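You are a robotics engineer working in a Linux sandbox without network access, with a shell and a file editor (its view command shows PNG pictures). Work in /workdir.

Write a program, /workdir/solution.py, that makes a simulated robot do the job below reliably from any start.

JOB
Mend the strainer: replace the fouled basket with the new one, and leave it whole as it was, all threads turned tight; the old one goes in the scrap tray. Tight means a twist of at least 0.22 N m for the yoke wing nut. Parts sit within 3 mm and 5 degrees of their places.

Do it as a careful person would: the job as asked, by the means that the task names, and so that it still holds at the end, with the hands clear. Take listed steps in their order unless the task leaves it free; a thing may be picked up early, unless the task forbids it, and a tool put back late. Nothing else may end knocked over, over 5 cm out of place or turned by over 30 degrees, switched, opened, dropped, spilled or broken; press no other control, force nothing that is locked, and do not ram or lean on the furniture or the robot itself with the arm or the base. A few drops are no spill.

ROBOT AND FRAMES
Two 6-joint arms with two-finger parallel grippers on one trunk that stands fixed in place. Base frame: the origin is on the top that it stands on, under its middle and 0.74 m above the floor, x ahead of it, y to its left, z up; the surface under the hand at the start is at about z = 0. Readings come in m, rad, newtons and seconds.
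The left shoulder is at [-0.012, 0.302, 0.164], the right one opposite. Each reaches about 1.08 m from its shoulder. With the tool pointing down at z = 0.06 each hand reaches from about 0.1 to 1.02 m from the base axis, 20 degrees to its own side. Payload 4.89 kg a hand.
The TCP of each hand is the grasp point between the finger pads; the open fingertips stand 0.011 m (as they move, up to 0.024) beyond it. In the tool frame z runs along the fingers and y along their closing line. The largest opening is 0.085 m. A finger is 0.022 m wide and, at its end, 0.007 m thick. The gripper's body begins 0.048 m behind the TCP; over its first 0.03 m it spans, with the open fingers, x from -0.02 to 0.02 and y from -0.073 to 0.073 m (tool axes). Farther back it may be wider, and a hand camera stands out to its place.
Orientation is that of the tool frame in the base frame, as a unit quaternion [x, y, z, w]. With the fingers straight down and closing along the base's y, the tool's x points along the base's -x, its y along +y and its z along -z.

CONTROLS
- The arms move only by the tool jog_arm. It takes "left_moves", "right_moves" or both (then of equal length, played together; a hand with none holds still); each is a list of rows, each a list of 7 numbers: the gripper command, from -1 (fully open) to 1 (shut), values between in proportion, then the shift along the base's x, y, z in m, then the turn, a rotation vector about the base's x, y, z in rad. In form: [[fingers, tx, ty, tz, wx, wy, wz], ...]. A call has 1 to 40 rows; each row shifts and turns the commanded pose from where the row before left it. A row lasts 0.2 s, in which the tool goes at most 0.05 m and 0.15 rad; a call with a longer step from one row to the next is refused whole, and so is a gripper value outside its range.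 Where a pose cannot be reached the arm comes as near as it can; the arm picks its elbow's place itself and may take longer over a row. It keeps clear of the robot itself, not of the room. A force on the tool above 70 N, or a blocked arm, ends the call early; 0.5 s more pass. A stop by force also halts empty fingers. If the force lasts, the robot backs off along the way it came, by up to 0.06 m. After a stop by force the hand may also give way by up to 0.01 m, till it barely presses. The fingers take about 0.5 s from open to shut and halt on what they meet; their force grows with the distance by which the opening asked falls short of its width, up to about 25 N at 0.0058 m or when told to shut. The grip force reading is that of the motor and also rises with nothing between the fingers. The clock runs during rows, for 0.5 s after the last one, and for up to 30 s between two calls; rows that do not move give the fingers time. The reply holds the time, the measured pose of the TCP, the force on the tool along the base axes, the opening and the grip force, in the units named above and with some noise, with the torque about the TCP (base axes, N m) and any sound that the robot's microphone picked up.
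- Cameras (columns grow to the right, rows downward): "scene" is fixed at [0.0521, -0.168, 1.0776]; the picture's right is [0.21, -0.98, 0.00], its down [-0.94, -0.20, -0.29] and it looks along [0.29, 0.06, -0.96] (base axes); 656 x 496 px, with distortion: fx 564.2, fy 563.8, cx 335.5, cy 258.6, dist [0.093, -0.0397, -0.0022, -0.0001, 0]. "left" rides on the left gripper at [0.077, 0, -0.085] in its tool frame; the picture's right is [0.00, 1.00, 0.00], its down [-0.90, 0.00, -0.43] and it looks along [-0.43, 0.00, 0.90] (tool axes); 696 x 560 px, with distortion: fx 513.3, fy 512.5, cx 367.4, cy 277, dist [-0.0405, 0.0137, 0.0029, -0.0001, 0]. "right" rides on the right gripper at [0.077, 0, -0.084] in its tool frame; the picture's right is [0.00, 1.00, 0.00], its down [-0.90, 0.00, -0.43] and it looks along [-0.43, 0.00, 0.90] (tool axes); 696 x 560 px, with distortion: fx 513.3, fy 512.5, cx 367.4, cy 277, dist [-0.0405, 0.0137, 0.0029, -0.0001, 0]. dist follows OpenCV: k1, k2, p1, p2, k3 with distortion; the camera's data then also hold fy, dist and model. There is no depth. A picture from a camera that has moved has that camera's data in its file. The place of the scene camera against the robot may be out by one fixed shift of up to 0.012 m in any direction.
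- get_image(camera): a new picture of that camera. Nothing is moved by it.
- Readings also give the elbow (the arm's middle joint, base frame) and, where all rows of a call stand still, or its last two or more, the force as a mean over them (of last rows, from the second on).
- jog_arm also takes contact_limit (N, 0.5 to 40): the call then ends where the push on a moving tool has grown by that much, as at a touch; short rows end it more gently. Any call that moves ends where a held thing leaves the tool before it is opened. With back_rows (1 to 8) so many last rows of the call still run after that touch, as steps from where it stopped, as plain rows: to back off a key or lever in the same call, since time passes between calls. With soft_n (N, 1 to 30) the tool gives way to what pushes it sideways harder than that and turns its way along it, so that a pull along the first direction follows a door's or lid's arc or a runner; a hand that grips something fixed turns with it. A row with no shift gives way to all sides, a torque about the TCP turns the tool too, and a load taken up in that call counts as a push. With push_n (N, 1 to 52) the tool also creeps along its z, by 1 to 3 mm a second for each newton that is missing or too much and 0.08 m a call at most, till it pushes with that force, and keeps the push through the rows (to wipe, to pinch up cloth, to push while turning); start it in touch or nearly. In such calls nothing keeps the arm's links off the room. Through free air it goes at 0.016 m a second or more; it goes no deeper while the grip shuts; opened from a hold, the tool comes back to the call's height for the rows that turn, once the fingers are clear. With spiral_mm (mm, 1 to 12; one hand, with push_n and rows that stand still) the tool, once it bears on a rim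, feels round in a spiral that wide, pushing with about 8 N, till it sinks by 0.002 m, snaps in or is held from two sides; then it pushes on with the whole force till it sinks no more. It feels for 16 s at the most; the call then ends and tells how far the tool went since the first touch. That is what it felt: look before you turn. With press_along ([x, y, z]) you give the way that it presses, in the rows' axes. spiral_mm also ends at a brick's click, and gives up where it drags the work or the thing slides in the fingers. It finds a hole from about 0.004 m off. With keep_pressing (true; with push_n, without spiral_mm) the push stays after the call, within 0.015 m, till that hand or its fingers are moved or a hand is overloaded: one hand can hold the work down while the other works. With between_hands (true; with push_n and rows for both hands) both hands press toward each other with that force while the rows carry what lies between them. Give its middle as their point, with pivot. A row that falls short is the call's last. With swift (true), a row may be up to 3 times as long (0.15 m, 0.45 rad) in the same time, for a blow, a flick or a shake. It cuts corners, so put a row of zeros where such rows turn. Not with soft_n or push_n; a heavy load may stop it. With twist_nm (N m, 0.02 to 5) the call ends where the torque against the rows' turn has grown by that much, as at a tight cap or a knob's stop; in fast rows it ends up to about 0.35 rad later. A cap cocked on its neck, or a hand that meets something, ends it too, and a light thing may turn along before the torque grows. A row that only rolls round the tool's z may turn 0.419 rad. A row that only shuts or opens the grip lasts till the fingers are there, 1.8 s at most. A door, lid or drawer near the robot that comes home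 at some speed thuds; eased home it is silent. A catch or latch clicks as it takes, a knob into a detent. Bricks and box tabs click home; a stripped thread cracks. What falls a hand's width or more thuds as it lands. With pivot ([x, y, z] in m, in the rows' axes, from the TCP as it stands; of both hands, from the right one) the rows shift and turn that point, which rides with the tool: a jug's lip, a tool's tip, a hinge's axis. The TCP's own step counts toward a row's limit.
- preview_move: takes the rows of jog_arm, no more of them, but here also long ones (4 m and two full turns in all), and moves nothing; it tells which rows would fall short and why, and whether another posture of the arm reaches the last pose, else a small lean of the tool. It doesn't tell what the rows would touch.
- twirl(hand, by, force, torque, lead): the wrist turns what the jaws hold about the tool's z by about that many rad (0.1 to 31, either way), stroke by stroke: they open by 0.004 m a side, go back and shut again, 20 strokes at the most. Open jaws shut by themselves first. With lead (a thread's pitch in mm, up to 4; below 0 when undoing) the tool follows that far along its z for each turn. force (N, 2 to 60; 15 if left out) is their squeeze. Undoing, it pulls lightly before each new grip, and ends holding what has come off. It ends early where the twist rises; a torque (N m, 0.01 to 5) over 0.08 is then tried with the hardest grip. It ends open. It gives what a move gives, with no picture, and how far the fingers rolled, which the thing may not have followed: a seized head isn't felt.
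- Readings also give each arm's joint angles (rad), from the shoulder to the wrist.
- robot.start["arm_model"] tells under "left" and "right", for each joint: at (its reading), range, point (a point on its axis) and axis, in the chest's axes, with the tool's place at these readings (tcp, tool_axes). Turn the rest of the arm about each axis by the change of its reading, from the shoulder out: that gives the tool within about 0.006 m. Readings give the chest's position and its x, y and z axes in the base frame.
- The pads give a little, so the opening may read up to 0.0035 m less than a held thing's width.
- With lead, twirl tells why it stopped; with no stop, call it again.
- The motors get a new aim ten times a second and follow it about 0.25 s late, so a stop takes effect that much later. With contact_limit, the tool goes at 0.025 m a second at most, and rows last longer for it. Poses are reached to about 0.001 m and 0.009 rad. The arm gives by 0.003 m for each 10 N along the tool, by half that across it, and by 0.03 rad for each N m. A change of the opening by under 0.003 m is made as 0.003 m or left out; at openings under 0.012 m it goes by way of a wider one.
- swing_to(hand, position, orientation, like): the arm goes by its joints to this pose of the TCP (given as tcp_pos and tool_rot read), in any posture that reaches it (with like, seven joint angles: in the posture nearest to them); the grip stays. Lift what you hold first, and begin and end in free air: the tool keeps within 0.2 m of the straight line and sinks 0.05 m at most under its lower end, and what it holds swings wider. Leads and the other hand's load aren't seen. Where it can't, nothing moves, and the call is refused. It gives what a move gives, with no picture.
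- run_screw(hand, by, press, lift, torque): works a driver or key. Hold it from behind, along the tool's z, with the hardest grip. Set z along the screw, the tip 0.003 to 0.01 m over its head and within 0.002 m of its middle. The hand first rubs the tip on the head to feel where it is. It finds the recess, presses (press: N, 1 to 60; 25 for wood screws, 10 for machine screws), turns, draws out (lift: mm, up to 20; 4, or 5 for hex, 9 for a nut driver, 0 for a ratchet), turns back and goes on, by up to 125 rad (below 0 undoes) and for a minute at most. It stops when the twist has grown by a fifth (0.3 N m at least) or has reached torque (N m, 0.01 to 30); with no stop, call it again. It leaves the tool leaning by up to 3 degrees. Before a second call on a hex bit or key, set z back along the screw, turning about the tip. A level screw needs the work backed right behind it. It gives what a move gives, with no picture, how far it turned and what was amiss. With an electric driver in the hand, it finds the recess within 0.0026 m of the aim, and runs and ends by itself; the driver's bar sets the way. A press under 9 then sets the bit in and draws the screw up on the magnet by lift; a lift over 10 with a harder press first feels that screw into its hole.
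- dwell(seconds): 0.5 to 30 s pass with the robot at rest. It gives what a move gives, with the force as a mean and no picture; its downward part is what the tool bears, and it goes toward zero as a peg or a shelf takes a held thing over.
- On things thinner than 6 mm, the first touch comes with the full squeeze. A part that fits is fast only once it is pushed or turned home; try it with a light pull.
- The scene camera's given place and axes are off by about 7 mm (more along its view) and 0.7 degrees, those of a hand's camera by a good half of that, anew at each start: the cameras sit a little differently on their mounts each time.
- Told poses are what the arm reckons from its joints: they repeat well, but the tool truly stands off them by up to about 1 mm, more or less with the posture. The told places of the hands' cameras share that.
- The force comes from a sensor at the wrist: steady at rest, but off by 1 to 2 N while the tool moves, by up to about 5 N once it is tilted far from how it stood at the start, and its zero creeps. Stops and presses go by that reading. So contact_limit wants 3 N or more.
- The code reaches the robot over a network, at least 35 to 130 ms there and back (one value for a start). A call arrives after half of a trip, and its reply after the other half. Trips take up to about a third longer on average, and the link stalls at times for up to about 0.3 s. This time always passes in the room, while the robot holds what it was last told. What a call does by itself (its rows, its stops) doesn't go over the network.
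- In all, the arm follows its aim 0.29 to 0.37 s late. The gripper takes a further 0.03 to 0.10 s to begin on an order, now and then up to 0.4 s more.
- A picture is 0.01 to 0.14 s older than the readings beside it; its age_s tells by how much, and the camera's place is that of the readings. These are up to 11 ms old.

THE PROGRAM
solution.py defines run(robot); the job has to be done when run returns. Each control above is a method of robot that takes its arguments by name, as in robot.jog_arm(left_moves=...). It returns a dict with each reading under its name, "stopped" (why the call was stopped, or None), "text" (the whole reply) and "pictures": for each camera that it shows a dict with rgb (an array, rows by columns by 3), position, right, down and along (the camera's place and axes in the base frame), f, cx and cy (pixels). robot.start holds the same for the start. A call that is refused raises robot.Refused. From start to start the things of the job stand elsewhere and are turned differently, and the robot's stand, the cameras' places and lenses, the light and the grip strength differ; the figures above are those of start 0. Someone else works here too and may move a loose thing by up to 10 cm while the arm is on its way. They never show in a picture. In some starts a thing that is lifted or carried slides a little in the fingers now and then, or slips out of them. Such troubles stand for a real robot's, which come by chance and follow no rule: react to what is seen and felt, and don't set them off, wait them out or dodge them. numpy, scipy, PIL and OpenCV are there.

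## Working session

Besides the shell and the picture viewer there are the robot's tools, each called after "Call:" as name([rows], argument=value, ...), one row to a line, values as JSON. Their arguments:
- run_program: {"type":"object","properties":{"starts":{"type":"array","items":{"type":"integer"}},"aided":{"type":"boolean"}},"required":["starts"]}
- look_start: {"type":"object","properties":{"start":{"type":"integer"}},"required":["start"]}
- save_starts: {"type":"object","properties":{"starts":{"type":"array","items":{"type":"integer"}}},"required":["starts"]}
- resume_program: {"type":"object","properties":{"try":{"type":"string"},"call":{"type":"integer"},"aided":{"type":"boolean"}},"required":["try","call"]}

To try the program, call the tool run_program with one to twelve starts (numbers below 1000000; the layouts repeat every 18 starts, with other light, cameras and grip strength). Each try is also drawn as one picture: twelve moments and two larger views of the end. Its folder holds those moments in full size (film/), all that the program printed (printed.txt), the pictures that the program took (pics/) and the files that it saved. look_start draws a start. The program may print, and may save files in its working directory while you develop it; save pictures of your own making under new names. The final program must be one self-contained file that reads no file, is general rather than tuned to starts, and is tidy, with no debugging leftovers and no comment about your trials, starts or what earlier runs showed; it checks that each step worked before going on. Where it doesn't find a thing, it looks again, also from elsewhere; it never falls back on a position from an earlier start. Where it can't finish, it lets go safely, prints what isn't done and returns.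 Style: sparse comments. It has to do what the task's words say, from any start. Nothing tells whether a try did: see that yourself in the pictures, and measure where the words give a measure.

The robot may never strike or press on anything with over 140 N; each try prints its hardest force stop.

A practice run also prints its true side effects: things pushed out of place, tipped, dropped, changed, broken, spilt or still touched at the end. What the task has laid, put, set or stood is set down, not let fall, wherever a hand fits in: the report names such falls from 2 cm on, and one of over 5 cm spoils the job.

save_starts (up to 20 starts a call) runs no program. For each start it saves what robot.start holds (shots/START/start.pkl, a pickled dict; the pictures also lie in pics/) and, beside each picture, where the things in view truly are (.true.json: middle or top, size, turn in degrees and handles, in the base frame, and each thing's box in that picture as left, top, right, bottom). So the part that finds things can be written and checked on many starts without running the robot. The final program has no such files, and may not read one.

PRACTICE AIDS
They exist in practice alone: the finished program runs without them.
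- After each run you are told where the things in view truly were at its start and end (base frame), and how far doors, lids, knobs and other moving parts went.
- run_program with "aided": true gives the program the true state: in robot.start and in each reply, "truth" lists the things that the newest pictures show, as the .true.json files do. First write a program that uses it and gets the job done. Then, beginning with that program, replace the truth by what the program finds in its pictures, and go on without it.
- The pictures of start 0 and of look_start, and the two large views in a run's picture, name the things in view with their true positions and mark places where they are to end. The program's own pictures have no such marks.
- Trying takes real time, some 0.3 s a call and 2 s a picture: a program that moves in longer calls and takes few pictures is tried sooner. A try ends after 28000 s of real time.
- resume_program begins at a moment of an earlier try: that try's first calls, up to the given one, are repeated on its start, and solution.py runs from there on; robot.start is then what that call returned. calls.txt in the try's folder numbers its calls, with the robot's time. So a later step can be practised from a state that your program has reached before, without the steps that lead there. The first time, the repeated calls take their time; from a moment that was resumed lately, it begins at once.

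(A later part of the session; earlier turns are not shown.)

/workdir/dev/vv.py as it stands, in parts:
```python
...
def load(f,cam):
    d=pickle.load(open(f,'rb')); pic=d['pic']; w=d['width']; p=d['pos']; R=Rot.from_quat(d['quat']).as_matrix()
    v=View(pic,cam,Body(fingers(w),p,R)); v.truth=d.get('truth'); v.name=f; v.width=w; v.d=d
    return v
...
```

```bash
cd /workdir && grep -n -E "preview|!!|spot|== step" runs/020_start48/log.txt | cut -c1-330 | head -70
```

```text
2:[   6.9 c2] == step 1 survey
26:[  38.1 c18] == step 2 remove wing nut
69:[ 133.7 c53]   spot [335. -90.   0.] room 0.07590699 least 0.11
84:[ 145.5 c63] == step 3 remove wing nut
127:[ 242.0 c98]   spot [210. 265.   0.] room 0.07590699 least 0.11
128:[ 242.0 c99] preview right hand would fall short: row 9, 10, 11, 12 (row 9: the arm would meet the other arm; short by 0.039 m and 0.175 rad; another posture of the arm reaches the last pose)
129:[ 242.0 c100] preview right hand would fall short: row 6, 7, 8, 9 (row 6: the arm would meet the other arm; short by 0.035 m and 0.035 rad; another posture of the arm reaches the last pose)
130:[ 242.0 c101] preview right hand would fall short: row 10, 11, 12, 13, 14 (row 10: the arm would meet the other arm; short by 0.01 m and 0.052 rad; another posture of the arm reaches the last pose)
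131:[ 242.0 c102] preview right hand would fall short: row 6, 7, 8, 9 (row 6: the arm would meet the other arm; short by 0.035 m and 0.017 rad; another posture of the arm reaches the last pose)
132:[ 242.0 c103] preview right hand would fall short: row 12, 13, 14, 15, 16 (row 12: the arm would meet the other arm; short by 0.026 m and 0.175 rad; another posture of the arm reaches the last pose)
133:[ 242.0 c104] preview right hand would fall short: row 13, 14, 15, 16, 17, 18 (row 13: the arm would meet the other arm; short by 0.018 m and 0.14 rad; another posture of the arm reaches the last pose)
134:[ 242.0 c105] preview right hand would fall short: row 15, 16, 17, 18, 19, 20 (row 15: the arm would meet the other arm; short by 0.03 m and 0.279 rad; another posture of the arm reaches the last pose)
135:[ 242.0 c106] preview right hand would fall short: row 16, 17, 18, 19, 20, 21, 22 (row 16: the arm would meet the other arm; short by 0.012 m and 0.122 rad; another posture of the arm reaches the last pose)
136:[ 242.0 c107] preview right hand would fall short: row 6, 7, 8, 9 (row 6: the arm would meet the other arm; short by 0.035 m and 0.07 rad; another posture of the arm reaches the last pose)
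137:[ 242.0 c108] preview right hand would fall short: row 7, 8, 9, 10 (row 7: the arm would meet the other arm; short by 0.018 m and 0.07 rad; another posture of the arm reaches the last pose)
138:[ 242.0 c109] preview right hand would fall short: row 6, 7, 8, 9 (row 6: the arm would meet the other arm; short by 0.035 m and 0.105 rad; another posture of the arm reaches the last pose)
141:[ 246.3 c110]   spot [175. -20.   0.] room 0.064937994 least 0.11
156:[ 259.3 c120] == step 4 remove yoke
172:[ 272.6 c129]   spot [135.  90.   0.] room 0.08196899 least 0.06
189:[ 291.7 c140] !! seize the yoke is not where it was
205:[ 315.1 c149] !! seize the yoke has moved
221:[ 343.3 c159] !! seize the yoke has moved
239:[ 386.4 c171] !! seize the fingers missed the yoke
257:[ 420.6 c183] !! seize the fingers missed the yoke
```

View /workdir/runs/020_start39/film.png

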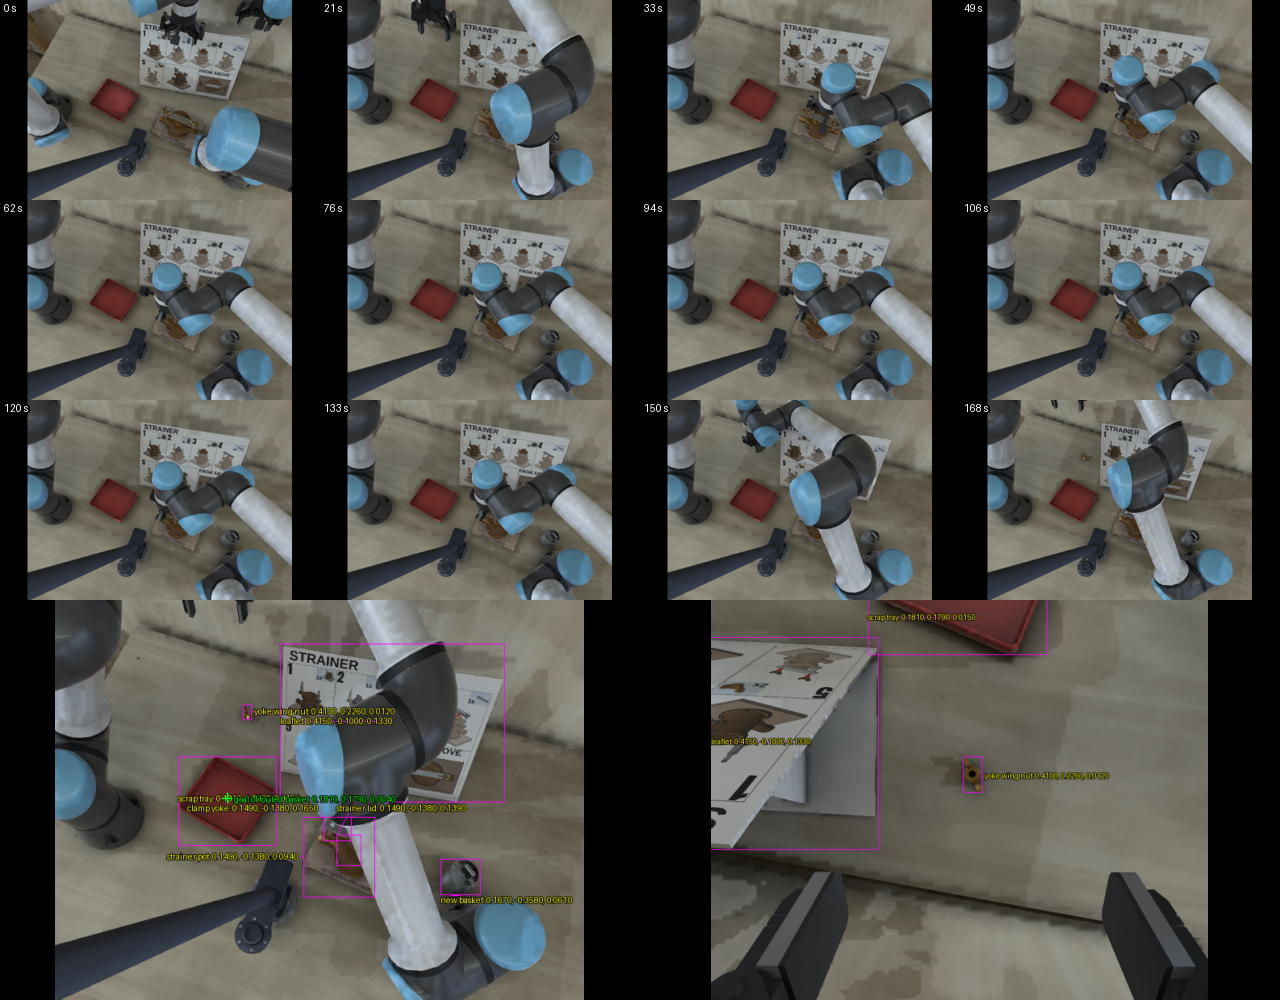

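```bash
cd /workdir && sed -n '66,125p' runs/020_start39/log.txt | cut -c1-260
```

```text
   52 t133.2 n2 g1.0 d[0. 0. 5.] w[0. 0. 0.] [('contact_limit', 5)] -> p[154.  -80.3 213.2] F[-0.1  0.1 -0.7] M-0.01 w18.0 j 0.91 -0.55  
[ 133.2 c52] >> lift wing nut
   53 t134.8 n5 g1.0 d[ 0.   0.  19.6] w[0. 0. 0.] [('contact_limit', 9)] -> p[153.6 -80.8 232. ] F[-0.3  0.  -1.1] M-0.01 w18.0 j 0.91 -0.55  
[ 134.8 c53]   spot [410. 225.   0.] room 0.074999996 least 0.02
   55 t137.7 n11 g1.0 d[256.7 305.6   4.1] w[ -0.    0.  -54.1]  -> p[411.  225.7 236. ] F[-0.9 -0.1 -0.8] M0.00 w18.0 j 0.89 0.37  
[ 137.7 c56] look 11
[ 137.7 c56]   held [411.8 225.5 206.8] y-150.2 t0.7 s0.58/735 rel [-0.5 -0.7 29.2] [   0.8    0.  -179.9]  | err [ 0.7 -0.6 -0.7] a-0 tilt0
[ 137.7 c56] >> set_down wing nut
   57 t139.4 n5 g1.0 d[  -1.4   -0.1 -155.9] w[-0.3  0.5  0.1]  -> p[409.9 226.1  82.4] F[-0.2 -0.1 -1.1] M0.01 w18.0 j 0.89 0.37  ['the right forearm leant on something, up to 17 N']
[ 139.4 c58] look 12
[ 139.4 c58]   held [410.5 226.1  53.2] y-150.0 t0.3 s0.00/0 rel [-0.7 -0.4 29.2] [   0.9    0.1 -179.9]  | err [ 0.5  0.  -0.3] a-0 tilt0
   59 t141.7 n5 g1.0 d[ -0.1  -0.4 -39.6] w[0.  0.1 0. ]  -> p[414.4 232.1  89.8] F[-0.8  0.7 -0.1] M-0.01 w18.0 j 0.89 0.36 stopped in row 4 (right hand): the arm was blocked (forearm on something outside); the com ['the right forearm leant on something, up t
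[ 141.7 c59] !! set_down stopped in row 4 (right hand): the arm was blocked (forearm on something outside); the commanded pose is now the measured one
[ 141.7 c59] >> recover
   60 t144.3 n10 g1.0 d[ 0.  0. 40.] w[0. 0. 0.] [('contact_limit', 12)] -> p[414.3 231.8 130. ] F[-0.7  0.1 -0.8] M-0.01 w18.0 j 0.89 0.36  ['hardest press of base, trunk or arm so far: 79 N', 'stops so far: 1']
[ 144.3 c60]   spot [410. 225.   0.] room 0.074999996 least 0.02
   62 t145.8 n4 g1.0 d[ -4.9  -6.9 107.4] w[-1.6  1.2  0.1]  -> p[409.4 224.6 237.1] F[-0.8  0.3 -0.5] M0.00 w18.0 j 0.89 0.36  ['hardest press of base, trunk or arm so far: 79 N', 'stops so far: 1']
[ 145.8 c63] look 13
[ 145.8 c63]   held [410.  224.5 207.9] y-150.0 t0.1 s0.00/0 rel [-0.7 -0.4 29.2] [   0.9    0.1 -180. ]  | err [ 0.9 -0.5 -0.6] a-0 tilt0
[ 145.8 c63] >> set_down wing nut
   64 t147.6 n5 g1.0 d[   0.     0.1 -157.9] w[-0.  0. -0.]  -> p[410.5 225.9  82.1] F[-0.1  0.2 -0.9] M0.00 w18.0 j 0.89 0.36  ['the right forearm leant on something, up to 20 N', 'hardest press of base, trunk or arm so far: 79 N', 'stops so far: 1']
[ 147.6 c65] look 14
[ 147.6 c65]   held [411.2 226.1  52.9] y-150.0 t0.5 s0.00/0 rel [-0.8 -0.3 29.2] [   1.     0.2 -179.9]  | err [ 1.1  0.  -0.6] a0 tilt0
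   66 t150.0 n5 g1.0 d[ -0.1  -0.3 -39.4] w[-0.   0.1  0. ]  -> p[415.5 231.5  89.7] F[-0.1  0.1 -0.6] M-0.01 w18.0 j 0.89 0.36 stopped in row 4 (right hand): the arm was blocked (forearm on something outside); the com ['the right forearm leant on something, u
[ 150.0 c66] !! set_down stopped in row 4 (right hand): the arm was blocked (forearm on something outside); the commanded pose is now the measured one
[ 150.0 c66] >> recover
   67 t152.8 n11 g1.0 d[ 0.  0. 40.] w[0. 0. 0.] [('contact_limit', 12)] -> p[415.5 231.2 129.4] F[-0.7  0.1 -1.2] M-0.01 w18.0 j 0.89 0.36  ['hardest press of base, trunk or arm so far: 80 N', 'stops so far: 2']
[ 152.8 c67]   spot [410. 225.   0.] room 0.074999996 least 0.02
   69 t154.3 n4 g1.0 d[ -6.   -6.5 107.5] w[-1.8  1.5 -0. ]  -> p[409.5 224.8 237.4] F[-0.3 -0.4 -1. ] M-0.02 w18.0 j 0.89 0.36  ['hardest press of base, trunk or arm so far: 80 N', 'stops so far: 2']
[ 154.3 c70] look 15
[ 154.3 c70]   held [410.2 224.6 208.2] y-150.0 t0.1 s0.00/0 rel [-0.9 -0.6 29.2] [   0.9    0.2 -179.9]  | err [ 1.2 -0.4 -0.3] a0 tilt1
[ 154.3 c70] >> set_down wing nut
   71 t155.8 n5 g1.0 d[  -0.3    0.2 -158.1] w[ 0.  -0.1 -0. ]  -> p[409.6 226.1  81.3] F[ 0.2  0.4 -0.8] M0.01 w0.0 j 0.89 0.36 stopped in row 5 (right hand): the held thing left the tool; the commanded pose is now the ['the right forearm leant on something, 
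[ 155.8 c71] !! set_down stopped in row 5 (right hand): the held thing left the tool; the commanded pose is now the measured one
[ 155.8 c71] >> recover
   72 t156.9 n1 g0.5 d[0. 0. 0.] w[0. 0. 0.]  -> p[410.3 226.5  82.7] F[-0.3  0.2 -0.4] M0.00 w19.9 j 0.89 0.36  ['the right forearm leant on something, up to 19 N', 'hardest press of base, trunk or arm so far: 80 N', 'stops so far: 2']
   73 t159.7 n11 g0.5 d[ 0.   0.  41.4] w[0. 0. 0.] [('contact_limit', 12)] -> p[409.5 226.5 122.8] F[-0.6  0.3 -0.4] M0.00 w19.9 j 0.89 0.36  ['the right forearm leant on something, up to 14 N', 'hardest press of base, trunk or arm so far: 80 N', 'stops so fa
[ 159.7 c73] >> seize wing nut
[ 159.7 c73] >> find wing nut
   74 t162.4 n11 g-1.0 d[ 33.9  -1.5 218.3] w[ -6.8  23.8 -30. ]  -> p[423.8 229.9 307.1] F[-0.3  1.1 -0.9] M0.05 w85.2 j 0.82 0.61 stopped in row 10 (right hand): the arm was blocked (forearm on something outside); the co ['the right forearm leant on somethin
[ 162.4 c74] !! find stopped in row 10 (right hand): the arm was blocked (forearm on something outside); the commanded pose is now the measured one
[ 162.4 c74] !! seize stopped in row 10 (right hand): the arm was blocked (forearm on something outside); the commanded pose is now the measured one
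[ 162.4 c74] >> recover
   75 t163.3 n1 g-1.0 d[0. 0. 0.] w[0. 0. 0.]  -> p[423.8 229.5 306.8] F[-0.8  0.9  0.1] M0.04 w85.2 j 0.82 0.61  ['the right forearm leant on something, up to 8 N', 'hardest press of base, trunk or arm so far: 81 N', 'stops so far: 3']
[ 163.3 c75] >> seize wing nut
[ 163.3 c75] >> find wing nut
   76 t164.1 n3 g-1.0 d[19.7 -5.3 33.9] w[ -1.1   9.2 -11.1]  -> p[423.2 229.7 307.6] F[-1.4  0.4 -0.8] M0.02 w85.2 j 0.82 0.61 stopped in row 2 (right hand): the arm was blocked (forearm on something outside); the com ['the right forearm leant on something, u
[ 164.1 c76] !! find stopped in row 2 (right hand): the arm was blocked (forearm on something outside); the commanded pose is now the measured one
[ 164.1 c76] !! seize stopped in row 2 (right hand): the arm was blocked (forearm on something outside); the commanded pose is now the measured one
[ 164.1 c76] >> recover
   77 t164.9 n1 g-1.0 d[0. 0. 0.] w[0. 0. 0.]  -> p[423.1 229.7 307.6] F[-1.2  0.8 -0.8] M0.04 w85.2 j 0.82 0.61  ['hardest press of base, trunk or arm so far: 81 N', 'stops so far: 4']
[ 164.9 c77] >> seize wing nut
[ 164.9 c77] >> find wing nut
   78 t165.7 n3 g-1.0 d[20.3 -5.1 33.4] w[ -1.1   9.2 -11.1]  -> p[422.2 230.2 308.7] F[-1.4  1.  -0.4] M0.05 w85.2 j 0.82 0.61 stopped in row 2 (right hand): the arm was blocked; the commanded pose is now the measured ['the right forearm leant on something, u
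[ 165.7 c78] !! find stopped in row 2 (right hand): the arm was blocked; the commanded pose is now the measured one
[ 165.7 c78] !! seize stopped in row 2 (right hand): the arm was blocked; the commanded pose is now the measured one
[ 165.7 c78] >> recover
   79 t166.6 n1 g-1.0 d[0. 0. 0.] w[0. 0. 0.]  -> p[422.2 230.2 308.7] F[-1.3  0.8 -0.5] M0.05 w85.2 j 0.82 0.61  ['hardest press of base, trunk or arm so far: 81 N', 'stops so far: 5']
   80 t167.6 n2 g-1.0 d[ 0.   0.  21.3] w[0. 0. 0.]  -> p[421.8 229.9 329. ] F[-0.7  0.4  0. ] M0.02 w85.2 j 0.82 0.61  ['the right forearm leant on something, up to 21 N', 'hardest press of base, trunk or arm so far: 81 N', 'stops so far: 5']
[ 167.6 c80] end cpu 14
```

```bash
cd /workdir && sed -n '139,260p' runs/020_start48/log.txt | cut -c1-230
```

```text
[ 242.0 c109] >> recover
   110 t246.3 n11 g1.0 d[ 0.   0.  41.4] w[0. 0. 0.] [('contact_limit', 12)] -> p[ 128.2 -208.8  273.7] F[-0.9  0.2 -0.4] M-0.01 w17.6 j 0.61 -2.84  
[ 246.3 c110]   spot [175. -20.   0.] room 0.064937994 least 0.11
   112 t251.2 n20 g1.0 d[ 46.4 189.5 -36.8] w[   0.     0.  -141.4]  -> p[173.6 -19.4 237.4] F[-0.8  0.2 -0.2] M0.00 w17.6 j 0.97 -0.01  
[ 251.2 c113] look 16
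[ 251.2 c113]   held [174.  -19.1 208.8] y65.1 t0.1 s0.48/761 rel [-0.4 -0.1 28.6] [-0.  0. -9.]  | err [ 1.  -0.1 -1.7] a0 tilt0
[ 251.2 c113] >> set_down wing nut
   114 t253.2 n5 g1.0 d[  -0.2   -0.4 -157.3] w[ 0.   0.  -5.1]  -> p[173.5 -19.6  80.2] F[-0.9  0.6  0. ] M0.00 w17.6 j 0.96 0.07  
[ 253.2 c115] look 17
[ 253.2 c115]   held [173.6 -19.1  51.6] y60.1 t0.3 s0.00/0 rel [-0.4  0.1 28.6] [-0.  -0.1 -9. ]  | err [ 1.6 -0.2 -0.9] a0 tilt0
   116 t255.1 n5 g1.0 d[  0.4  -0.2 -38.8] w[-0.1  0.  -0.1]  -> p[174.2 -20.   41.6] F[-1.   0.3  0.3] M0.01 w17.6 j 0.96 0.07  
   117 t257.0 n5 g1.0 d[  0.    0.  -17.5] w[0. 0. 0.] [('contact_limit', 3.5)] -> p[174.3 -20.   27. ] F[-0.6  0.4  1. ] M0.01 w17.6 j 0.96 0.07 stopped in row 5 (right hand): the force on the tool changed by as much as was asked
[ 257.0 c117] >> let_go
   118 t258.1 n1 g-0.3 d[0. 0. 0.] w[0. 0. 0.]  -> p[174.3 -20.   27. ] F[-0.7  0.3  0.6] M0.00 w57.0 j 0.96 0.07  
   119 t259.3 n2 g-0.3 d[ 0.   0.  39.9] w[0. 0. 0.]  -> p[174.3 -19.9  66.8] F[-0.5  0.5 -0.4] M0.00 w57.0 j 0.97 0.07  
[ 259.3 c120] look 18
[ 259.3 c120]   see wing nut True [173.9 -20.5   0. ] y60.1 t0.0 s0.53/687  | err [ 0.9 -0.5 -0.5] a0 tilt0
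[ 259.3 c120] == step 4 remove yoke
[ 259.3 c120] >> seize yoke
[ 259.3 c121]   grasp Grip(width=0.022, opening=0.045, tip=0.002) (0, 0) least 0.11
   122 t262.7 n12 g-0.1 d[   7.6 -167.9  153.4] w[  0.1  -0.  -29.5]  -> p[ 182.1 -187.7  220.6] F[-0.7  0.5  0.5] M0.01 w44.8 j 0.55 0.17  
[ 262.7 c123] look 19
[ 262.7 c123]   pot [ 182.2 -187.7    0. ] y21.8 t0.0 s0.54/1433  | err [ 1.2 -0.7 -0. ] a-0 tilt0 studs [('[0.  0.1]', 0.35), ('[0.  0.2]', 0.52)]
[ 262.7 c123]   see yoke True [ 181.7 -187.9  159. ] y21.4 t0.0 s0.46/1206  | err [ 0.7 -0.9 -0.1] a-1 tilt0
   124 t264.1 n2 g-0.1 d[-0.6  0.1  0. ] w[-0.  -0.  -0.1]  -> p[ 182.1 -187.7  220.6] F[-0.8  0.7 -0.1] M0.00 w44.8 j 0.55 0.17  
   125 t266.6 n9 g-0.1 d[  0.    0.  -35.2] w[0. 0. 0.] [('contact_limit', 5)] -> p[ 181.  -187.8  185.1] F[-0.7  0.5  0.2] M0.01 w44.8 j 0.55 0.18  
[ 266.6 c126] look 20
[ 266.6 c126]   pot [ 182.3 -187.5    0. ] y21.7 t0.0 s0.51/1398  | err [ 1.3 -0.5 -0. ] a-0 tilt0 studs [('[ 0.2 -0.4]', 0.23), ('[-0.   0.2]', 0.5)]
[ 266.6 c126]   see yoke True [ 182.  -187.7  159. ] y21.5 t0.0 s0.40/1408  | err [ 1.  -0.7 -0.1] a-1 tilt0
   127 t268.7 n2 g-0.1 d[ 0.2  0.2 -0. ] w[-0. -0. -0.]  -> p[ 181.6 -187.1  185.2] F[-1.1  0.4  0. ] M0.01 w44.8 j 0.55 0.18  
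   128 t269.8 n1 g1.0 d[0. 0. 0.] w[0. 0. 0.]  -> p[ 181.5 -187.2  185.2] F[-1.   0.5  0.6] M0.04 w22.1 j 0.55 0.18  
[ 269.8 c128] >> lift yoke
   129 t272.6 n10 g1.0 d[ 0.   0.  36.9] w[0. 0. 0.] [('contact_limit', 9)] -> p[ 181.4 -187.3  222.5] F[-1.   0.4 -2.7] M-0.01 w22.1 j 0.55 0.18  
[ 272.6 c129]   spot [135.  90.   0.] room 0.08196899 least 0.06
   131 t274.9 n10 g1.0 d[-47.  277.5  12. ] w[-0.  -0.  38.5]  -> p[160.4  11.1 233.6] F[-0.9  0.3  0. ] M0.01 w0.0 j 1.03 0.19 stopped in row 8 (right hand): the held thing left the tool; the commanded pose is now the ['heard: th
[ 274.9 c131] >> recover
   132 t276.1 n1 g0.5 d[0. 0. 0.] w[0. 0. 0.]  -> p[160.7  11.2 233.9] F[-1.1  0.4 -0.1] M0.00 w19.8 j 1.03 0.19  
   133 t279.0 n11 g0.5 d[ 0.   0.  40.3] w[0. 0. 0.] [('contact_limit', 12)] -> p[160.7  11.2 274.4] F[-0.6  0.3 -0.4] M0.00 w19.8 j 1.03 0.19  
[ 279.0 c133] >> seize yoke
[ 279.0 c133] >> find yoke
   134 t281.6 n9 g-1.0 d[  54.9 -198.8   67.1] w[-10.   22.4 -48.2]  -> p[ 215.2 -188.1  341.6] F[0.3 0.8 0.8] M0.07 w85.1 j 0.33 0.30  
[ 281.6 c135] look 21
[ 281.6 c135]   see yoke False [ 182.  -187.7  159. ] y21.5 t0.0 s0.40/1408  | err [  34.  -142.7  153.9] a-11 tilt90
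   136 t285.8 n4 g-1.0 d[98.  67.8 -0.3] w[-0. -0.  0.]  -> p[ 314.2 -120.3  341.2] F[-0.2  0.   0.5] M0.02 w85.1 j 0.41 0.37  
[ 285.8 c137] look 22
[ 285.8 c137]   see yoke True [383.4 -95.7 159. ] y88.4 t0.0 s0.31/970  | err [235.4 -50.7 153.9] a56 tilt90
[ 285.8 c138]   grasp Grip(width=0.022, opening=0.045, tip=0.002) (0, 0) least 0.06
   139 t291.7 n13 g-0.1 d[  70.    24.4 -106.1] w[ 16.1 -16.6  88.4]  -> p[383.6 -96.  236. ] F[-0.9  0.8  0.5] M0.00 w45.1 j 0.49 -1.06  
[ 291.7 c140] look 23
[ 291.7 c140]   see yoke False [383.4 -95.7 159. ] y88.4 t0.0 s0.31/970  | err [235.4 -50.7 153.9] a56 tilt90
[ 291.7 c140] !! seize the yoke is not where it was
[ 291.7 c140] >> recover
   141 t296.7 n1 g-0.5 d[0. 0. 0.] w[0. 0. 0.]  -> p[383.5 -96.  236. ] F[-0.8  0.8  0.6] M0.00 w65.3 j 0.49 -1.05  
   142 t299.7 n11 g-0.5 d[ 0.   0.  40.5] w[0. 0. 0.] [('contact_limit', 12)] -> p[383.4 -96.1 276.7] F[-0.5  0.6 -0.2] M-0.01 w65.3 j 0.49 -1.05  
[ 299.7 c142] >> seize yoke
[ 299.7 c142] >> find yoke
   143 t303.0 n13 g-1.0 d[33.2  0.  65. ] w[-16.1  16.6 -88.5]  -> p[417.5 -95.9 341. ] F[-0.4  0.3  0.3] M0.04 w85.1 j 0.37 0.34  
[ 303.0 c144] look 24
[ 303.0 c144]   see yoke True [418.3 -78.9 159. ] y88.3 t0.0 s0.44/976  | err [270.3 -33.9 153.9] a56 tilt90
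[ 303.0 c145]   grasp Grip(width=0.022, opening=0.045, tip=0.002) (0, 0) least 0.06
   146 t309.4 n13 g-0.1 d[   1.5   16.8 -106. ] w[ 16.1 -16.6  88.2]  -> p[418.4 -79.  235.5] F[-0.5  0.3  0. ] M0.01 w45.1 j 0.49 -1.05  
[ 309.4 c147] look 25
[ 309.4 c147]   see yoke True [427.1 -78.  159. ] y88.2 t0.0 s0.46/1588  | err [279.1 -33.  153.9] a56 tilt90
   148 t315.1 n2 g-0.1 d[  8.8   0.9 -14.9] w[ 0.  0. -0.]  -> p[426.7 -78.5 220.6] F[-0.7  0.8  0.7] M0.00 w45.1 j 0.48 -1.06  
[ 315.1 c149] look 26
[ 315.1 c149]   see yoke True [ 430. -112.  159.] y88.2 t0.0 s0.42/947  | err [282.  -67.  153.9] a56 tilt90
[ 315.1 c149] !! seize the yoke has moved
[ 315.1 c149] >> recover
   150 t322.0 n1 g-0.5 d[0. 0. 0.] w[0. 0. 0.]  -> p[426.7 -78.5 220.6] F[-0.7  0.6  0.5] M0.00 w65.3 j 0.48 -1.06  
   151 t324.9 n11 g-0.5 d[ 0.   0.  40.1] w[0. 0. 0.] [('contact_limit', 12)] -> p[426.5 -78.6 260.3] F[-0.7  0.6 -0.5] M-0.01 w65.3 j 0.48 -1.06  
[ 324.9 c151] >> seize yoke
[ 324.9 c152]   grasp Grip(width=0.022, opening=0.045, tip=0.002) (0, 0) least 0.06
   153 t326.2 n2 g-0.1 d[  3.  -33.9 -25.6] w[ 0.  -0.   0.1]  -> p[ 430.1 -112.4  234.6] F[-0.7  1.1 -0.2] M0.00 w45.1 j 0.41 -1.13  
[ 326.2 c154] look 27
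[ 326.2 c154]   see yoke True [ 432.4 -127.9  159. ] y88.2 t0.0 s0.36/1080  | err [284.4 -82.9 153.9] a56 tilt90
   155 t332.8 n2 g-0.1 d[  2.3 -15.9 -14.5] w[0. 0. 0.]  -> p[ 432.2 -128.3  220. ] F[-0.6  0.5  0.1] M0.00 w45.1 j 0.38 -1.16  
[ 332.8 c156] look 28
[ 332.8 c156]   see yoke True [ 433.2 -139.3  159. ] y88.2 t0.0 s0.37/1167  | err [285.2 -94.3 153.9] a56 tilt90
   157 t340.7 n2 g-0.1 d[  0.8 -11.3   0. ] w[-0.  -0.   0.1]  -> p[ 432.7 -139.5  219.9] F[-0.7  0.8  0. ] M0.00 w45.1 j 0.35 -1.19  
   158 t343.3 n9 g-0.1 d[  0.    0.  -34.7] w[0. 0. 0.] [('contact_limit', 5)] -> p[ 433.2 -139.6  184.8] F[-0.9  0.1  0. ] M0.01 w45.1 j 0.35 -1.19  
[ 343.3 c159] look 29
[ 343.3 c159]   see yoke True [ 434.9 -149.6  159. ] y88.2 t0.0 s0.35/1418  | err [ 286.9 -104.6  153.9] a56 tilt90
[ 343.3 c159] !! seize the yoke has moved
[ 343.3 c159] >> recover
   160 t353.5 n1 g-0.5 d[0. 0. 0.] w[0. 0. 0.]  -> p[ 433.1 -139.6  184.8] F[-0.8  0.2  0.2] M0.01 w65.3 j 0.35 -1.19  
   161 t356.2 n10 g-0.5 d[ 0.   0.  39.5] w[0. 0. 0.] [('contact_limit', 12)] -> p[ 432.5 -139.6  224.7] F[-0.3  0.4 -0.6] M-0.01 w65.3 j 0.35 -1.19  
[ 356.2 c161] >> seize yoke
[ 356.2 c162]   grasp Grip(width=0.022, opening=0.045, tip=0.002) (0, 0) least 0.06
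   163 t357.5 n2 g-0.1 d[  1.8 -10.2  10.2] w[-0.  -0.   0.1]  -> p[ 435.  -150.5  234. ] F[-0.5  0.4 -0.6] M0.00 w45.1 j 0.33 -1.21  
[ 357.5 c164] look 30
[ 357.5 c164]   see yoke True [ 434.5 -149.9  159. ] y88.2 t0.0 s0.31/1203  | err [ 286.5 -104.9  153.9] a56 tilt90
   165 t364.5 n2 g-0.1 d[ -0.4  -0.2 -14.2] w[-0. -0.  0.]  -> p[ 435.1 -150.1  220.1] F[-0.4  0.1 -0.1] M0.00 w45.1 j 0.33 -1.21  
[ 364.5 c166] look 31
[ 364.5 c166]   see yoke True [ 434.9 -149.7  159. ] y88.2 t0.0 s0.29/1289  | err [ 286.9 -104.7  153.9] a56 tilt90
   167 t371.9 n2 g-0.1 d[0.3 0.2 0. ] w[-0.  -0.   0.1]  -> p[ 435.1 -150.1  220.1] F[-0.5  0.2  0.2] M0.00 w45.1 j 0.33 -1.22  
   168 t374.4 n9 g-0.1 d[  0.    0.  -34.8] w[0. 0. 0.] [('contact_limit', 5)] -> p[ 435.3 -150.   185.5] F[-0.6  0.5  0.1] M0.00 w45.1 j 0.33 -1.22  
[ 374.4 c169] look 32
[ 374.4 c169]   see yoke True [ 436.4 -149.6  159. ] y88.2 t0.0 s0.28/1490  | err [ 288.4 -104.6  153.9] a56 tilt90
   170 t385.3 n2 g-0.1 d[1.5 0.1 0. ] w[-0.  -0.  -0.2]  -> p[ 435.9 -149.3  185.4] F[-0.7  0.5  0. ] M0.00 w45.1 j 0.33 -1.21  
   171 t386.4 n1 g1.0 d[0. 0. 0.] w[0. 0. 0.]  -> p[ 436.2 -149.6  185.3] F[-0.6  0.3 -0.2] M0.01 w0.0 j 0.33 -1.21  
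[ 386.4 c171] !! seize the fingers missed the yoke
[ 386.4 c171] >> recover
   172 t388.0 n1 g0.5 d[0. 0. 0.] w[0. 0. 0.]  -> p[ 436.2 -149.6  185.3] F[-0.7  0.3 -0.2] M0.00 w19.8 j 0.33 -1.21  
   173 t390.7 n10 g0.5 d[ 0.   0.  39.9] w[0. 0. 0.] [('contact_limit', 12)] -> p[ 436.1 -149.8  224.7] F[-0.6  0.1  0. ] M-0.01 w19.8 j 0.33 -1.21  
[ 390.7 c173] >> seize yoke
[ 390.7 c174]   grasp Grip(width=0.022, opening=0.045, tip=0.002) (0, 0) least 0.06
   175 t392.0 n2 g-0.1 d[ 0.1 -0.1  9.7] w[-0.  -0.   0.1]  -> p[ 436.1 -149.8  234.8] F[-0.4  0.6 -0.5] M-0.01 w44.8 j 0.33 -1.21  
[ 392.0 c176] look 33
[ 392.0 c176]   see yoke True [ 435.2 -150.1  159. ] y88.2 t0.0 s0.30/1203  | err [ 287.2 -105.1  153.9] a56 tilt90
   177 t399.1 n2 g-0.1 d[ -1.2  -0.5 -14.6] w[-0.  -0.   0.1]  -> p[ 435.5 -150.4  219.9] F[-0.5  0.5  0. ] M0.01 w44.8 j 0.33 -1.21  
[ 399.1 c178] look 34
[ 399.1 c178]   see yoke True [ 435.2 -150.6  159. ] y88.2 t0.0 s0.29/1296  | err [ 287.2 -105.6  153.9] a56 tilt90
   179 t407.1 n2 g-0.1 d[-0.  -0.4  0. ] w[-0. -0.  0.]  -> p[ 435.4 -150.3  219.9] F[-0.2  0.4  0. ] M0.01 w44.8 j 0.33 -1.21  
   180 t409.7 n9 g-0.1 d[  0.    0.  -34.7] w[0. 0. 0.] [('contact_limit', 5)] -> p[ 435.2 -150.6  185.1] F[-0.4  0.5  0.6] M0.00 w44.8 j 0.33 -1.21  
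[ 409.7 c181] look 35
[ 409.7 c181]   see yoke True [ 436.  -151.4  159. ] y88.2 t0.0 s0.30/1506  | err [ 288.  -106.4  153.9] a56 tilt90
   182 t419.3 n2 g-0.1 d[ 0.8 -0.8 -0. ] w[-0.  -0.   0.1]  -> p[ 435.8 -151.4  185.3] F[-0.6  0.6  0.1] M0.00 w44.8 j 0.33 -1.21  
   183 t420.6 n1 g1.0 d[0. 0. 0.] w[0. 0. 0.]  -> p[ 435.8 -151.4  185.3] F[-0.6  0.7 -0.1] M0.01 w0.0 j 0.33 -1.22  
[ 420.6 c183] !! seize the fingers missed the yoke
[ 420.6 c183] >> recover
   184 t421.8 n1 g0.5 d[0. 0. 0.] w[0. 0. 0.]  -> p[ 435.8 -151.4  185.2] F[-0.6  0.8 -0.1] M0.00 w19.8 j 0.33 -1.22  
   185 t424.5 n10 g0.5 d[ 0.   0.  39.9] w[0. 0. 0.] [('contact_limit', 12)] -> p[ 435.5 -151.6  224.9] F[-0.5  0.  -0.2] M-0.01 w19.8 j 0.33 -1.22  
```

View /workdir/runs/020_start48/film.png

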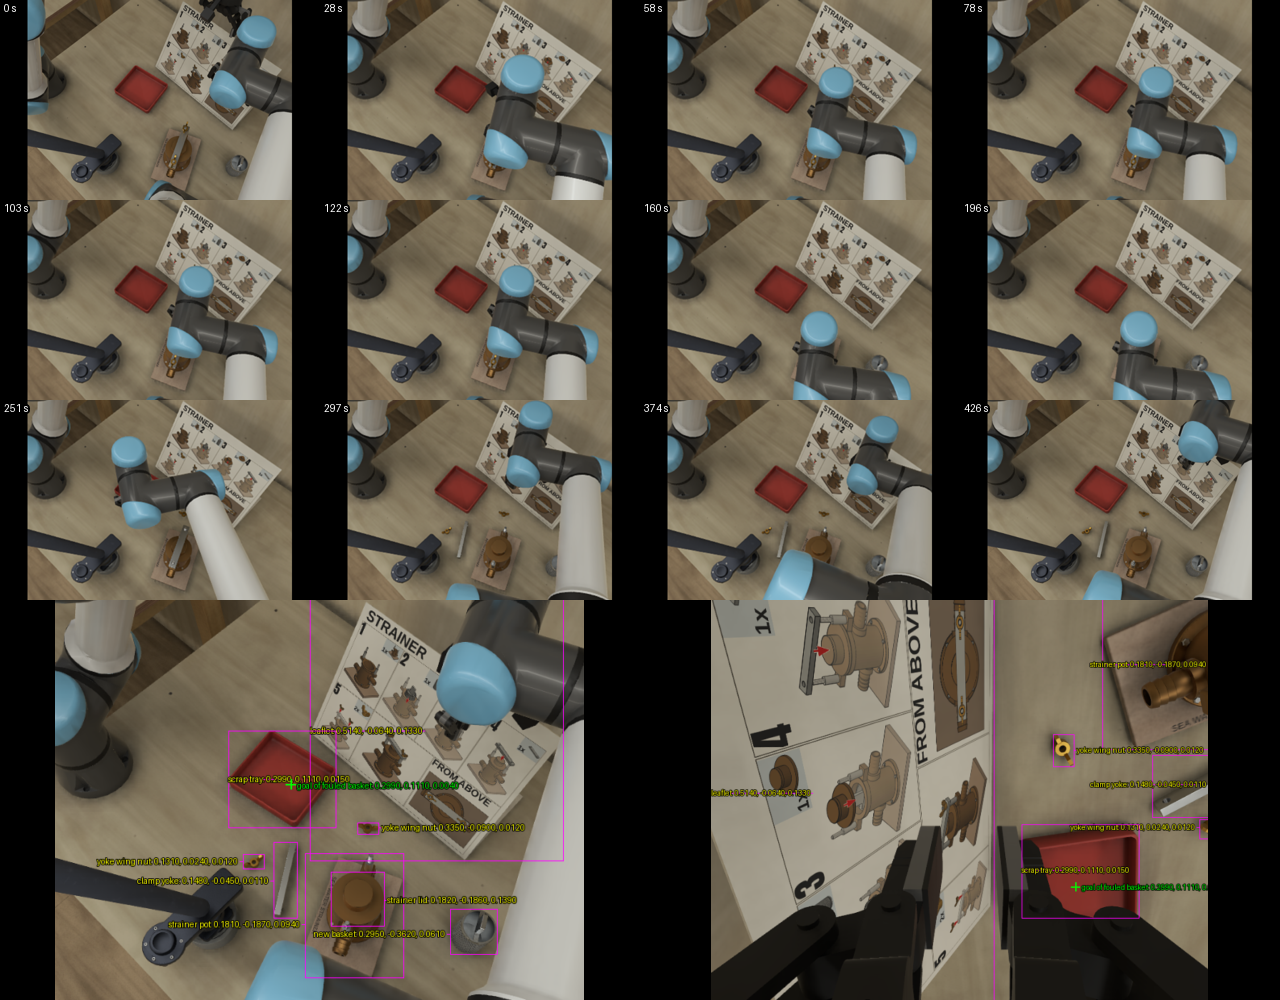

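```bash
cd /workdir && head -5 runs/020_start48/calls.txt | cut -c1-400; grep -n -E "preview|!!|spot|== step|grasp" runs/020_start38/log.txt | cut -c1-250 | awk '/preview/{n++; if(n>1) next} !/preview/{n=0} {print}' | head -50; grep -E "preview|!!|spot" runs/020_start44/log.txt | cut -c1-250 | awk '/preview/{n++; if(n>1) next} !/preview/{n=0} {print}'
```

```text
1 5.5 s jog_arm
2 6.9 s jog_arm
3 8.6 s jog_arm
4 8.8 s get_image
5 19.4 s jog_arm
2:[   7.1 c2] == step 1 survey
26:[  40.4 c18] == step 2 remove wing nut
29:[  40.4 c19]   grasp Grip(width=0.018, opening=0.056, tip=0.002) (3.141592653589793, 0) least -0.36
69:[ 140.6 c53]   spot [155. 175.   0.] room 0.07592249 least -0.36
70:[ 140.6 c54] preview right hand would fall short: row 6, 7 (row 6: the arm would meet the other arm; short by 0.034 m and 0.017 rad; another posture of the arm reaches the last pose)
83:[ 144.6 c65]   spot [415. 160.   0.] room 0.074922495 least -0.36
98:[ 155.4 c75] == step 3 remove wing nut
101:[ 155.4 c76]   grasp Grip(width=0.018, opening=0.056, tip=0.002) (3.141592653589793, 0) least -0.36
141:[ 255.7 c110]   spot [ 335. -365.    0.] room 0.074999996 least -0.36
156:[ 266.2 c120] == step 4 remove yoke
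158:[ 266.2 c121]   grasp Grip(width=0.022, opening=0.045, tip=0.002) (0, 0) least -0.36
172:[ 279.4 c129]   spot [235. 275.   0.] room 0.10886048 least -0.4
173:[ 279.4 c130] preview right hand would fall short: row 6, 7, 8, 9 (row 6: the arm would meet the other arm; short by 0.02 m and 0.0 rad; another posture of the arm reaches the last pose)
186:[ 283.4 c141]   spot [325. 230.   0.] room 0.081891485 least -0.4
187:[ 283.4 c142] preview right hand would fall short: row 6, 7 (row 6: the arm would meet the other arm; short by 0.029 m and 0.017 rad; another posture of the arm reaches the last pose)
199:[ 283.4 c152]   spot [445.  55.   0.] room 0.07592249 least -0.4
214:[ 295.0 c162] == step 5 remove lid
216:[ 295.0 c163]   grasp Grip(width=0.048, opening=0.07, tip=0.02) (0, 0) least -0.4
230:[ 308.9 c171]   spot [235. 190.   0.] room 0.0649225 least -0.4
231:[ 308.9 c172] preview right hand would fall short: row 7, 8 (row 7: the arm would meet the other arm; short by 0.017 m and 0.052 rad; another posture of the arm reaches the last pose)
244:[ 312.8 c183]   spot [155. -55.   0.] room 0.0579535 least -0.4
259:[ 323.2 c193] == step 6 scrap fouled basket
261:[ 323.2 c194]   grasp Grip(width=0.008, opening=0.03, tip=0.099) (0, 0) least -0.4
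290:[ 354.0 c212] == step 7 install new basket
292:[ 354.0 c213]   grasp Grip(width=0.057, opening=0.08, tip=0.064) (4.71238898038469, -0.8) least -0.4
297:[ 362.8 c216] !! seize the arm fell short
302:[ 366.8 c219] preview right hand would fall short: row 3 (row 3: the arm would meet the robot's body; short by 0.111 m and 0.0 rad; no clear posture reaches the last pose from here; it does with the tool turned by [0.175, 0.314, -0.384] rad about
308:[ 366.8 c224] !! choose_grasp the new basket is out of reach
309:[ 366.8 c224] !! seize the new basket is out of reach
314:[ 371.3 c227] preview right hand would fall short: row 2 (row 2: the arm would meet the robot's body; short by 0.109 m and 0.0 rad; no clear posture reaches the last pose from here; it does with the tool turned by [0.175, 0.314, -0.384] rad about
320:[ 371.3 c232] !! choose_grasp the new basket is out of reach
321:[ 371.3 c232] !! seize the new basket is out of reach
325:[ 372.8 c234] preview right hand would fall short: row 2 (row 2: the arm would meet the robot's body; short by 0.109 m and 0.0 rad; no clear posture reaches the last pose from here; it does with the tool turned by [0.175, 0.314, -0.384] rad about
331:[ 372.8 c239] !! choose_grasp the new basket is out of reach
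332:[ 372.8 c239] !! seize the new basket is out of reach
336:[ 374.6 c241] preview right hand would fall short: row 2 (row 2: the arm would meet the robot's body; short by 0.109 m and 0.0 rad; no clear posture reaches the last pose from here; it does with the tool turned by [0.175, 0.314, -0.384] rad about
342:[ 374.6 c246] !! choose_grasp the new basket is out of reach
343:[ 374.6 c246] !! seize the new basket is out of reach
347:[ 376.1 c248] preview right hand would fall short: row 2 (row 2: the arm would meet the robot's body; short by 0.109 m and 0.0 rad; no clear posture reaches the last pose from here; it does with the tool turned by [0.175, 0.314, -0.384] rad about
353:[ 376.1 c253] !! choose_grasp the new basket is out of reach
354:[ 376.1 c253] !! seize the new basket is out of reach
[ 132.8 c53]   spot [310. -95.   0.] room 0.07795349 least 0.02
[ 237.1 c98]   spot [195.  20.   0.] room 0.074999996 least 0.02
[ 260.9 c117]   spot [155. 230.   0.] room 0.10499998 least 0.0
[ 260.9 c118] preview right hand would fall short: row 5, 6, 7, 8 (row 5: the arm would meet the other arm; short by 0.004 m and 0.0 rad; another posture of the arm reaches the last pose)
[ 264.3 c129]   spot [135. 120.   0.] room 0.089999996 least 0.0
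[ 287.2 c148]   spot [415. -65.   0.] room 0.089999996 least -0.0
```

```bash
cd /workdir && python3 -c "
import pickle,numpy as np
np.set_printoptions(precision=3,suppress=True)
st=pickle.load(open('shots/0/start.pkl','rb'))
for s in ('left','right'):
    m=st['arm_model'][s]
    for k,v in m.items(): print(s,k,np.array(v).round(3).tolist())
"; ls runs/020_start48 runs/020_start48/film | head -80 | tr '\n' ' '
```

```text
left at [0.546, 0.197, 0.0, 1.166, 1.363, 1.571, 0.546]
left range [[-2.967, 2.967], [-1.658, 1.955], [0.0, 0.0], [0.035, 2.862], [-1.152, 4.765], [-2.967, 2.967], [-3.054, 3.054]]
left point [[0.06, 0.42, 0.0], [-0.012, 0.302, 0.0], [-0.012, 0.302, 0.0], [0.127, 0.371, 0.417], [0.455, 0.172, 0.498], [0.389, 0.063, 0.498], [0.475, 0.011, 0.398]]
left axis [[0.0, 0.0, -1.0], [0.519, 0.854, 0.0], [0.0, 0.0, 0.0], [0.519, 0.854, 0.0], [-0.519, -0.854, 0.0], [0.854, -0.519, -0.0], [0.0, -0.0, 1.0]]
runs/020_start48: calls.txt film film.png log.txt pics printed.txt solution.py state01.pk state02.pk state03.pk state04.pk v001.pkl v002.pkl v003.pkl v004.pkl v005.pkl v006.pkl v007.pkl v008.pkl v009.pkl v010.pkl v011.pkl v012.pkl v013.pkl v014.pkl v015.pkl v016.pkl v017.pkl v018.pkl v019.pkl v020.pkl v021.pkl v022.pkl v023.pkl v024.pkl v025.pkl v026.pkl v027.pkl v028.pkl v029.pkl v030.pkl v031.pkl v032.pkl v033.pkl v034.pkl v035.pkl  runs/020_start48/film: 00_0s.png 01_28s.png 02_58s.png 03_78s.png 04_103s.png 05_122s.png 06_160s.png 07_196s.png 08_251s.png 09_297s.png 10_374s.png 11_426s.png Traceback (most recent call last):
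  File "<string>", line 7, in <module>
    for k,v in m.items(): print(s,k,np.array(v).round(3).tolist())
                                    ~~~~~~~~~~~~~~~~~^^^
numpy._core._exceptions._UFuncOutputCastingError: Cannot cast ufunc 'multiply' output from dtype('float64') to dtype('bool') with casting rule 'same_kind'
```

```bash
cd /workdir && sed -n '290,308p' runs/020_start38/log.txt | cut -c1-420
```

```text
[ 354.0 c212] == step 7 install new basket
[ 354.0 c212] >> seize new basket
[ 354.0 c213]   grasp Grip(width=0.057, opening=0.08, tip=0.064) (4.71238898038469, -0.8) least -0.4
   214 t360.8 n29 g-0.9 d[ -99.8 -502.8   67. ] w[ -14.7  -24.9 -181.7]  -> p[ 187.7 -467.9  235.4] F[-0.5  0.8  2.1] M0.05 w80.0 j -0.16 2.10  
[ 360.8 c215] look 34
[ 360.8 c215]   see new basket True [ 183.6 -471.6    0. ] y-29.8 t0.0 s0.30/325  | err [ 0.6 -0.6 -0.7] a1 tilt0
   216 t362.8 n3 g-0.9 d[ -1.4   1.9 -88.6] w[-0.  -0.   1.6]  -> p[ 187.1 -467.   185.8] F[-0.6  0.   1.9] M0.03 w80.3 j -0.15 2.09  
[ 362.8 c216] !! seize the arm fell short
[ 362.8 c216] >> recover
   217 t364.0 n1 g-1.0 d[0. 0. 0.] w[0. 0. 0.]  -> p[ 187.4 -467.3  185.5] F[-0.5 -0.1  1.8] M0.00 w85.0 j -0.15 2.09  
   218 t366.8 n10 g-1.0 d[ 0.   0.  39.7] w[0. 0. 0.] [('contact_limit', 12)] -> p[ 187.2 -467.   225.8] F[-0.4  0.   2.1] M-0.02 w85.0 j -0.15 2.09  
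[ 366.8 c218] >> seize new basket
[ 366.8 c219] preview right hand would fall short: row 3 (row 3: the arm would meet the robot's body; short by 0.111 m and 0.0 rad; no clear posture reaches the last pose from here; it does with the tool turned by [0.175, 0.314, -0.384] rad about the base axes)
[ 366.8 c220] preview right hand would fall short: row 4 (row 4: the arm would meet the robot's body; short by 0.009 m and 0.0 rad; no clear posture reaches the last pose from here; it does with the tool turned by [0.14, 0.105, -0.192] rad about the base axes)
[ 366.8 c221] preview right hand would fall short: row 5, 6 (row 5: the arm would meet the robot's body; short by 0.059 m and 0.0 rad; no clear posture reaches the last pose from here)
[ 366.8 c222] preview right hand would fall short: row 5, 6, 7 (row 5: the arm can't take that pose from this posture; short by 0.002 m and 0.192 rad; no clear posture reaches the last pose from here)
[ 366.8 c223] preview right hand would fall short: row 5, 6, 7, 8, 9 (row 5: the arm can't take that pose from this posture; short by 0.002 m and 0.192 rad; no clear posture reaches the last pose from here)
[ 366.8 c224] preview right hand would fall short: row 4 (row 4: the arm would meet the robot's body; short by 0.138 m and 0.0 rad; no clear posture reaches the last pose from here; it does with the tool turned by [0.052, 0.367, -0.384] rad about the base axes)
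[ 366.8 c224] !! choose_grasp the new basket is out of reach
```

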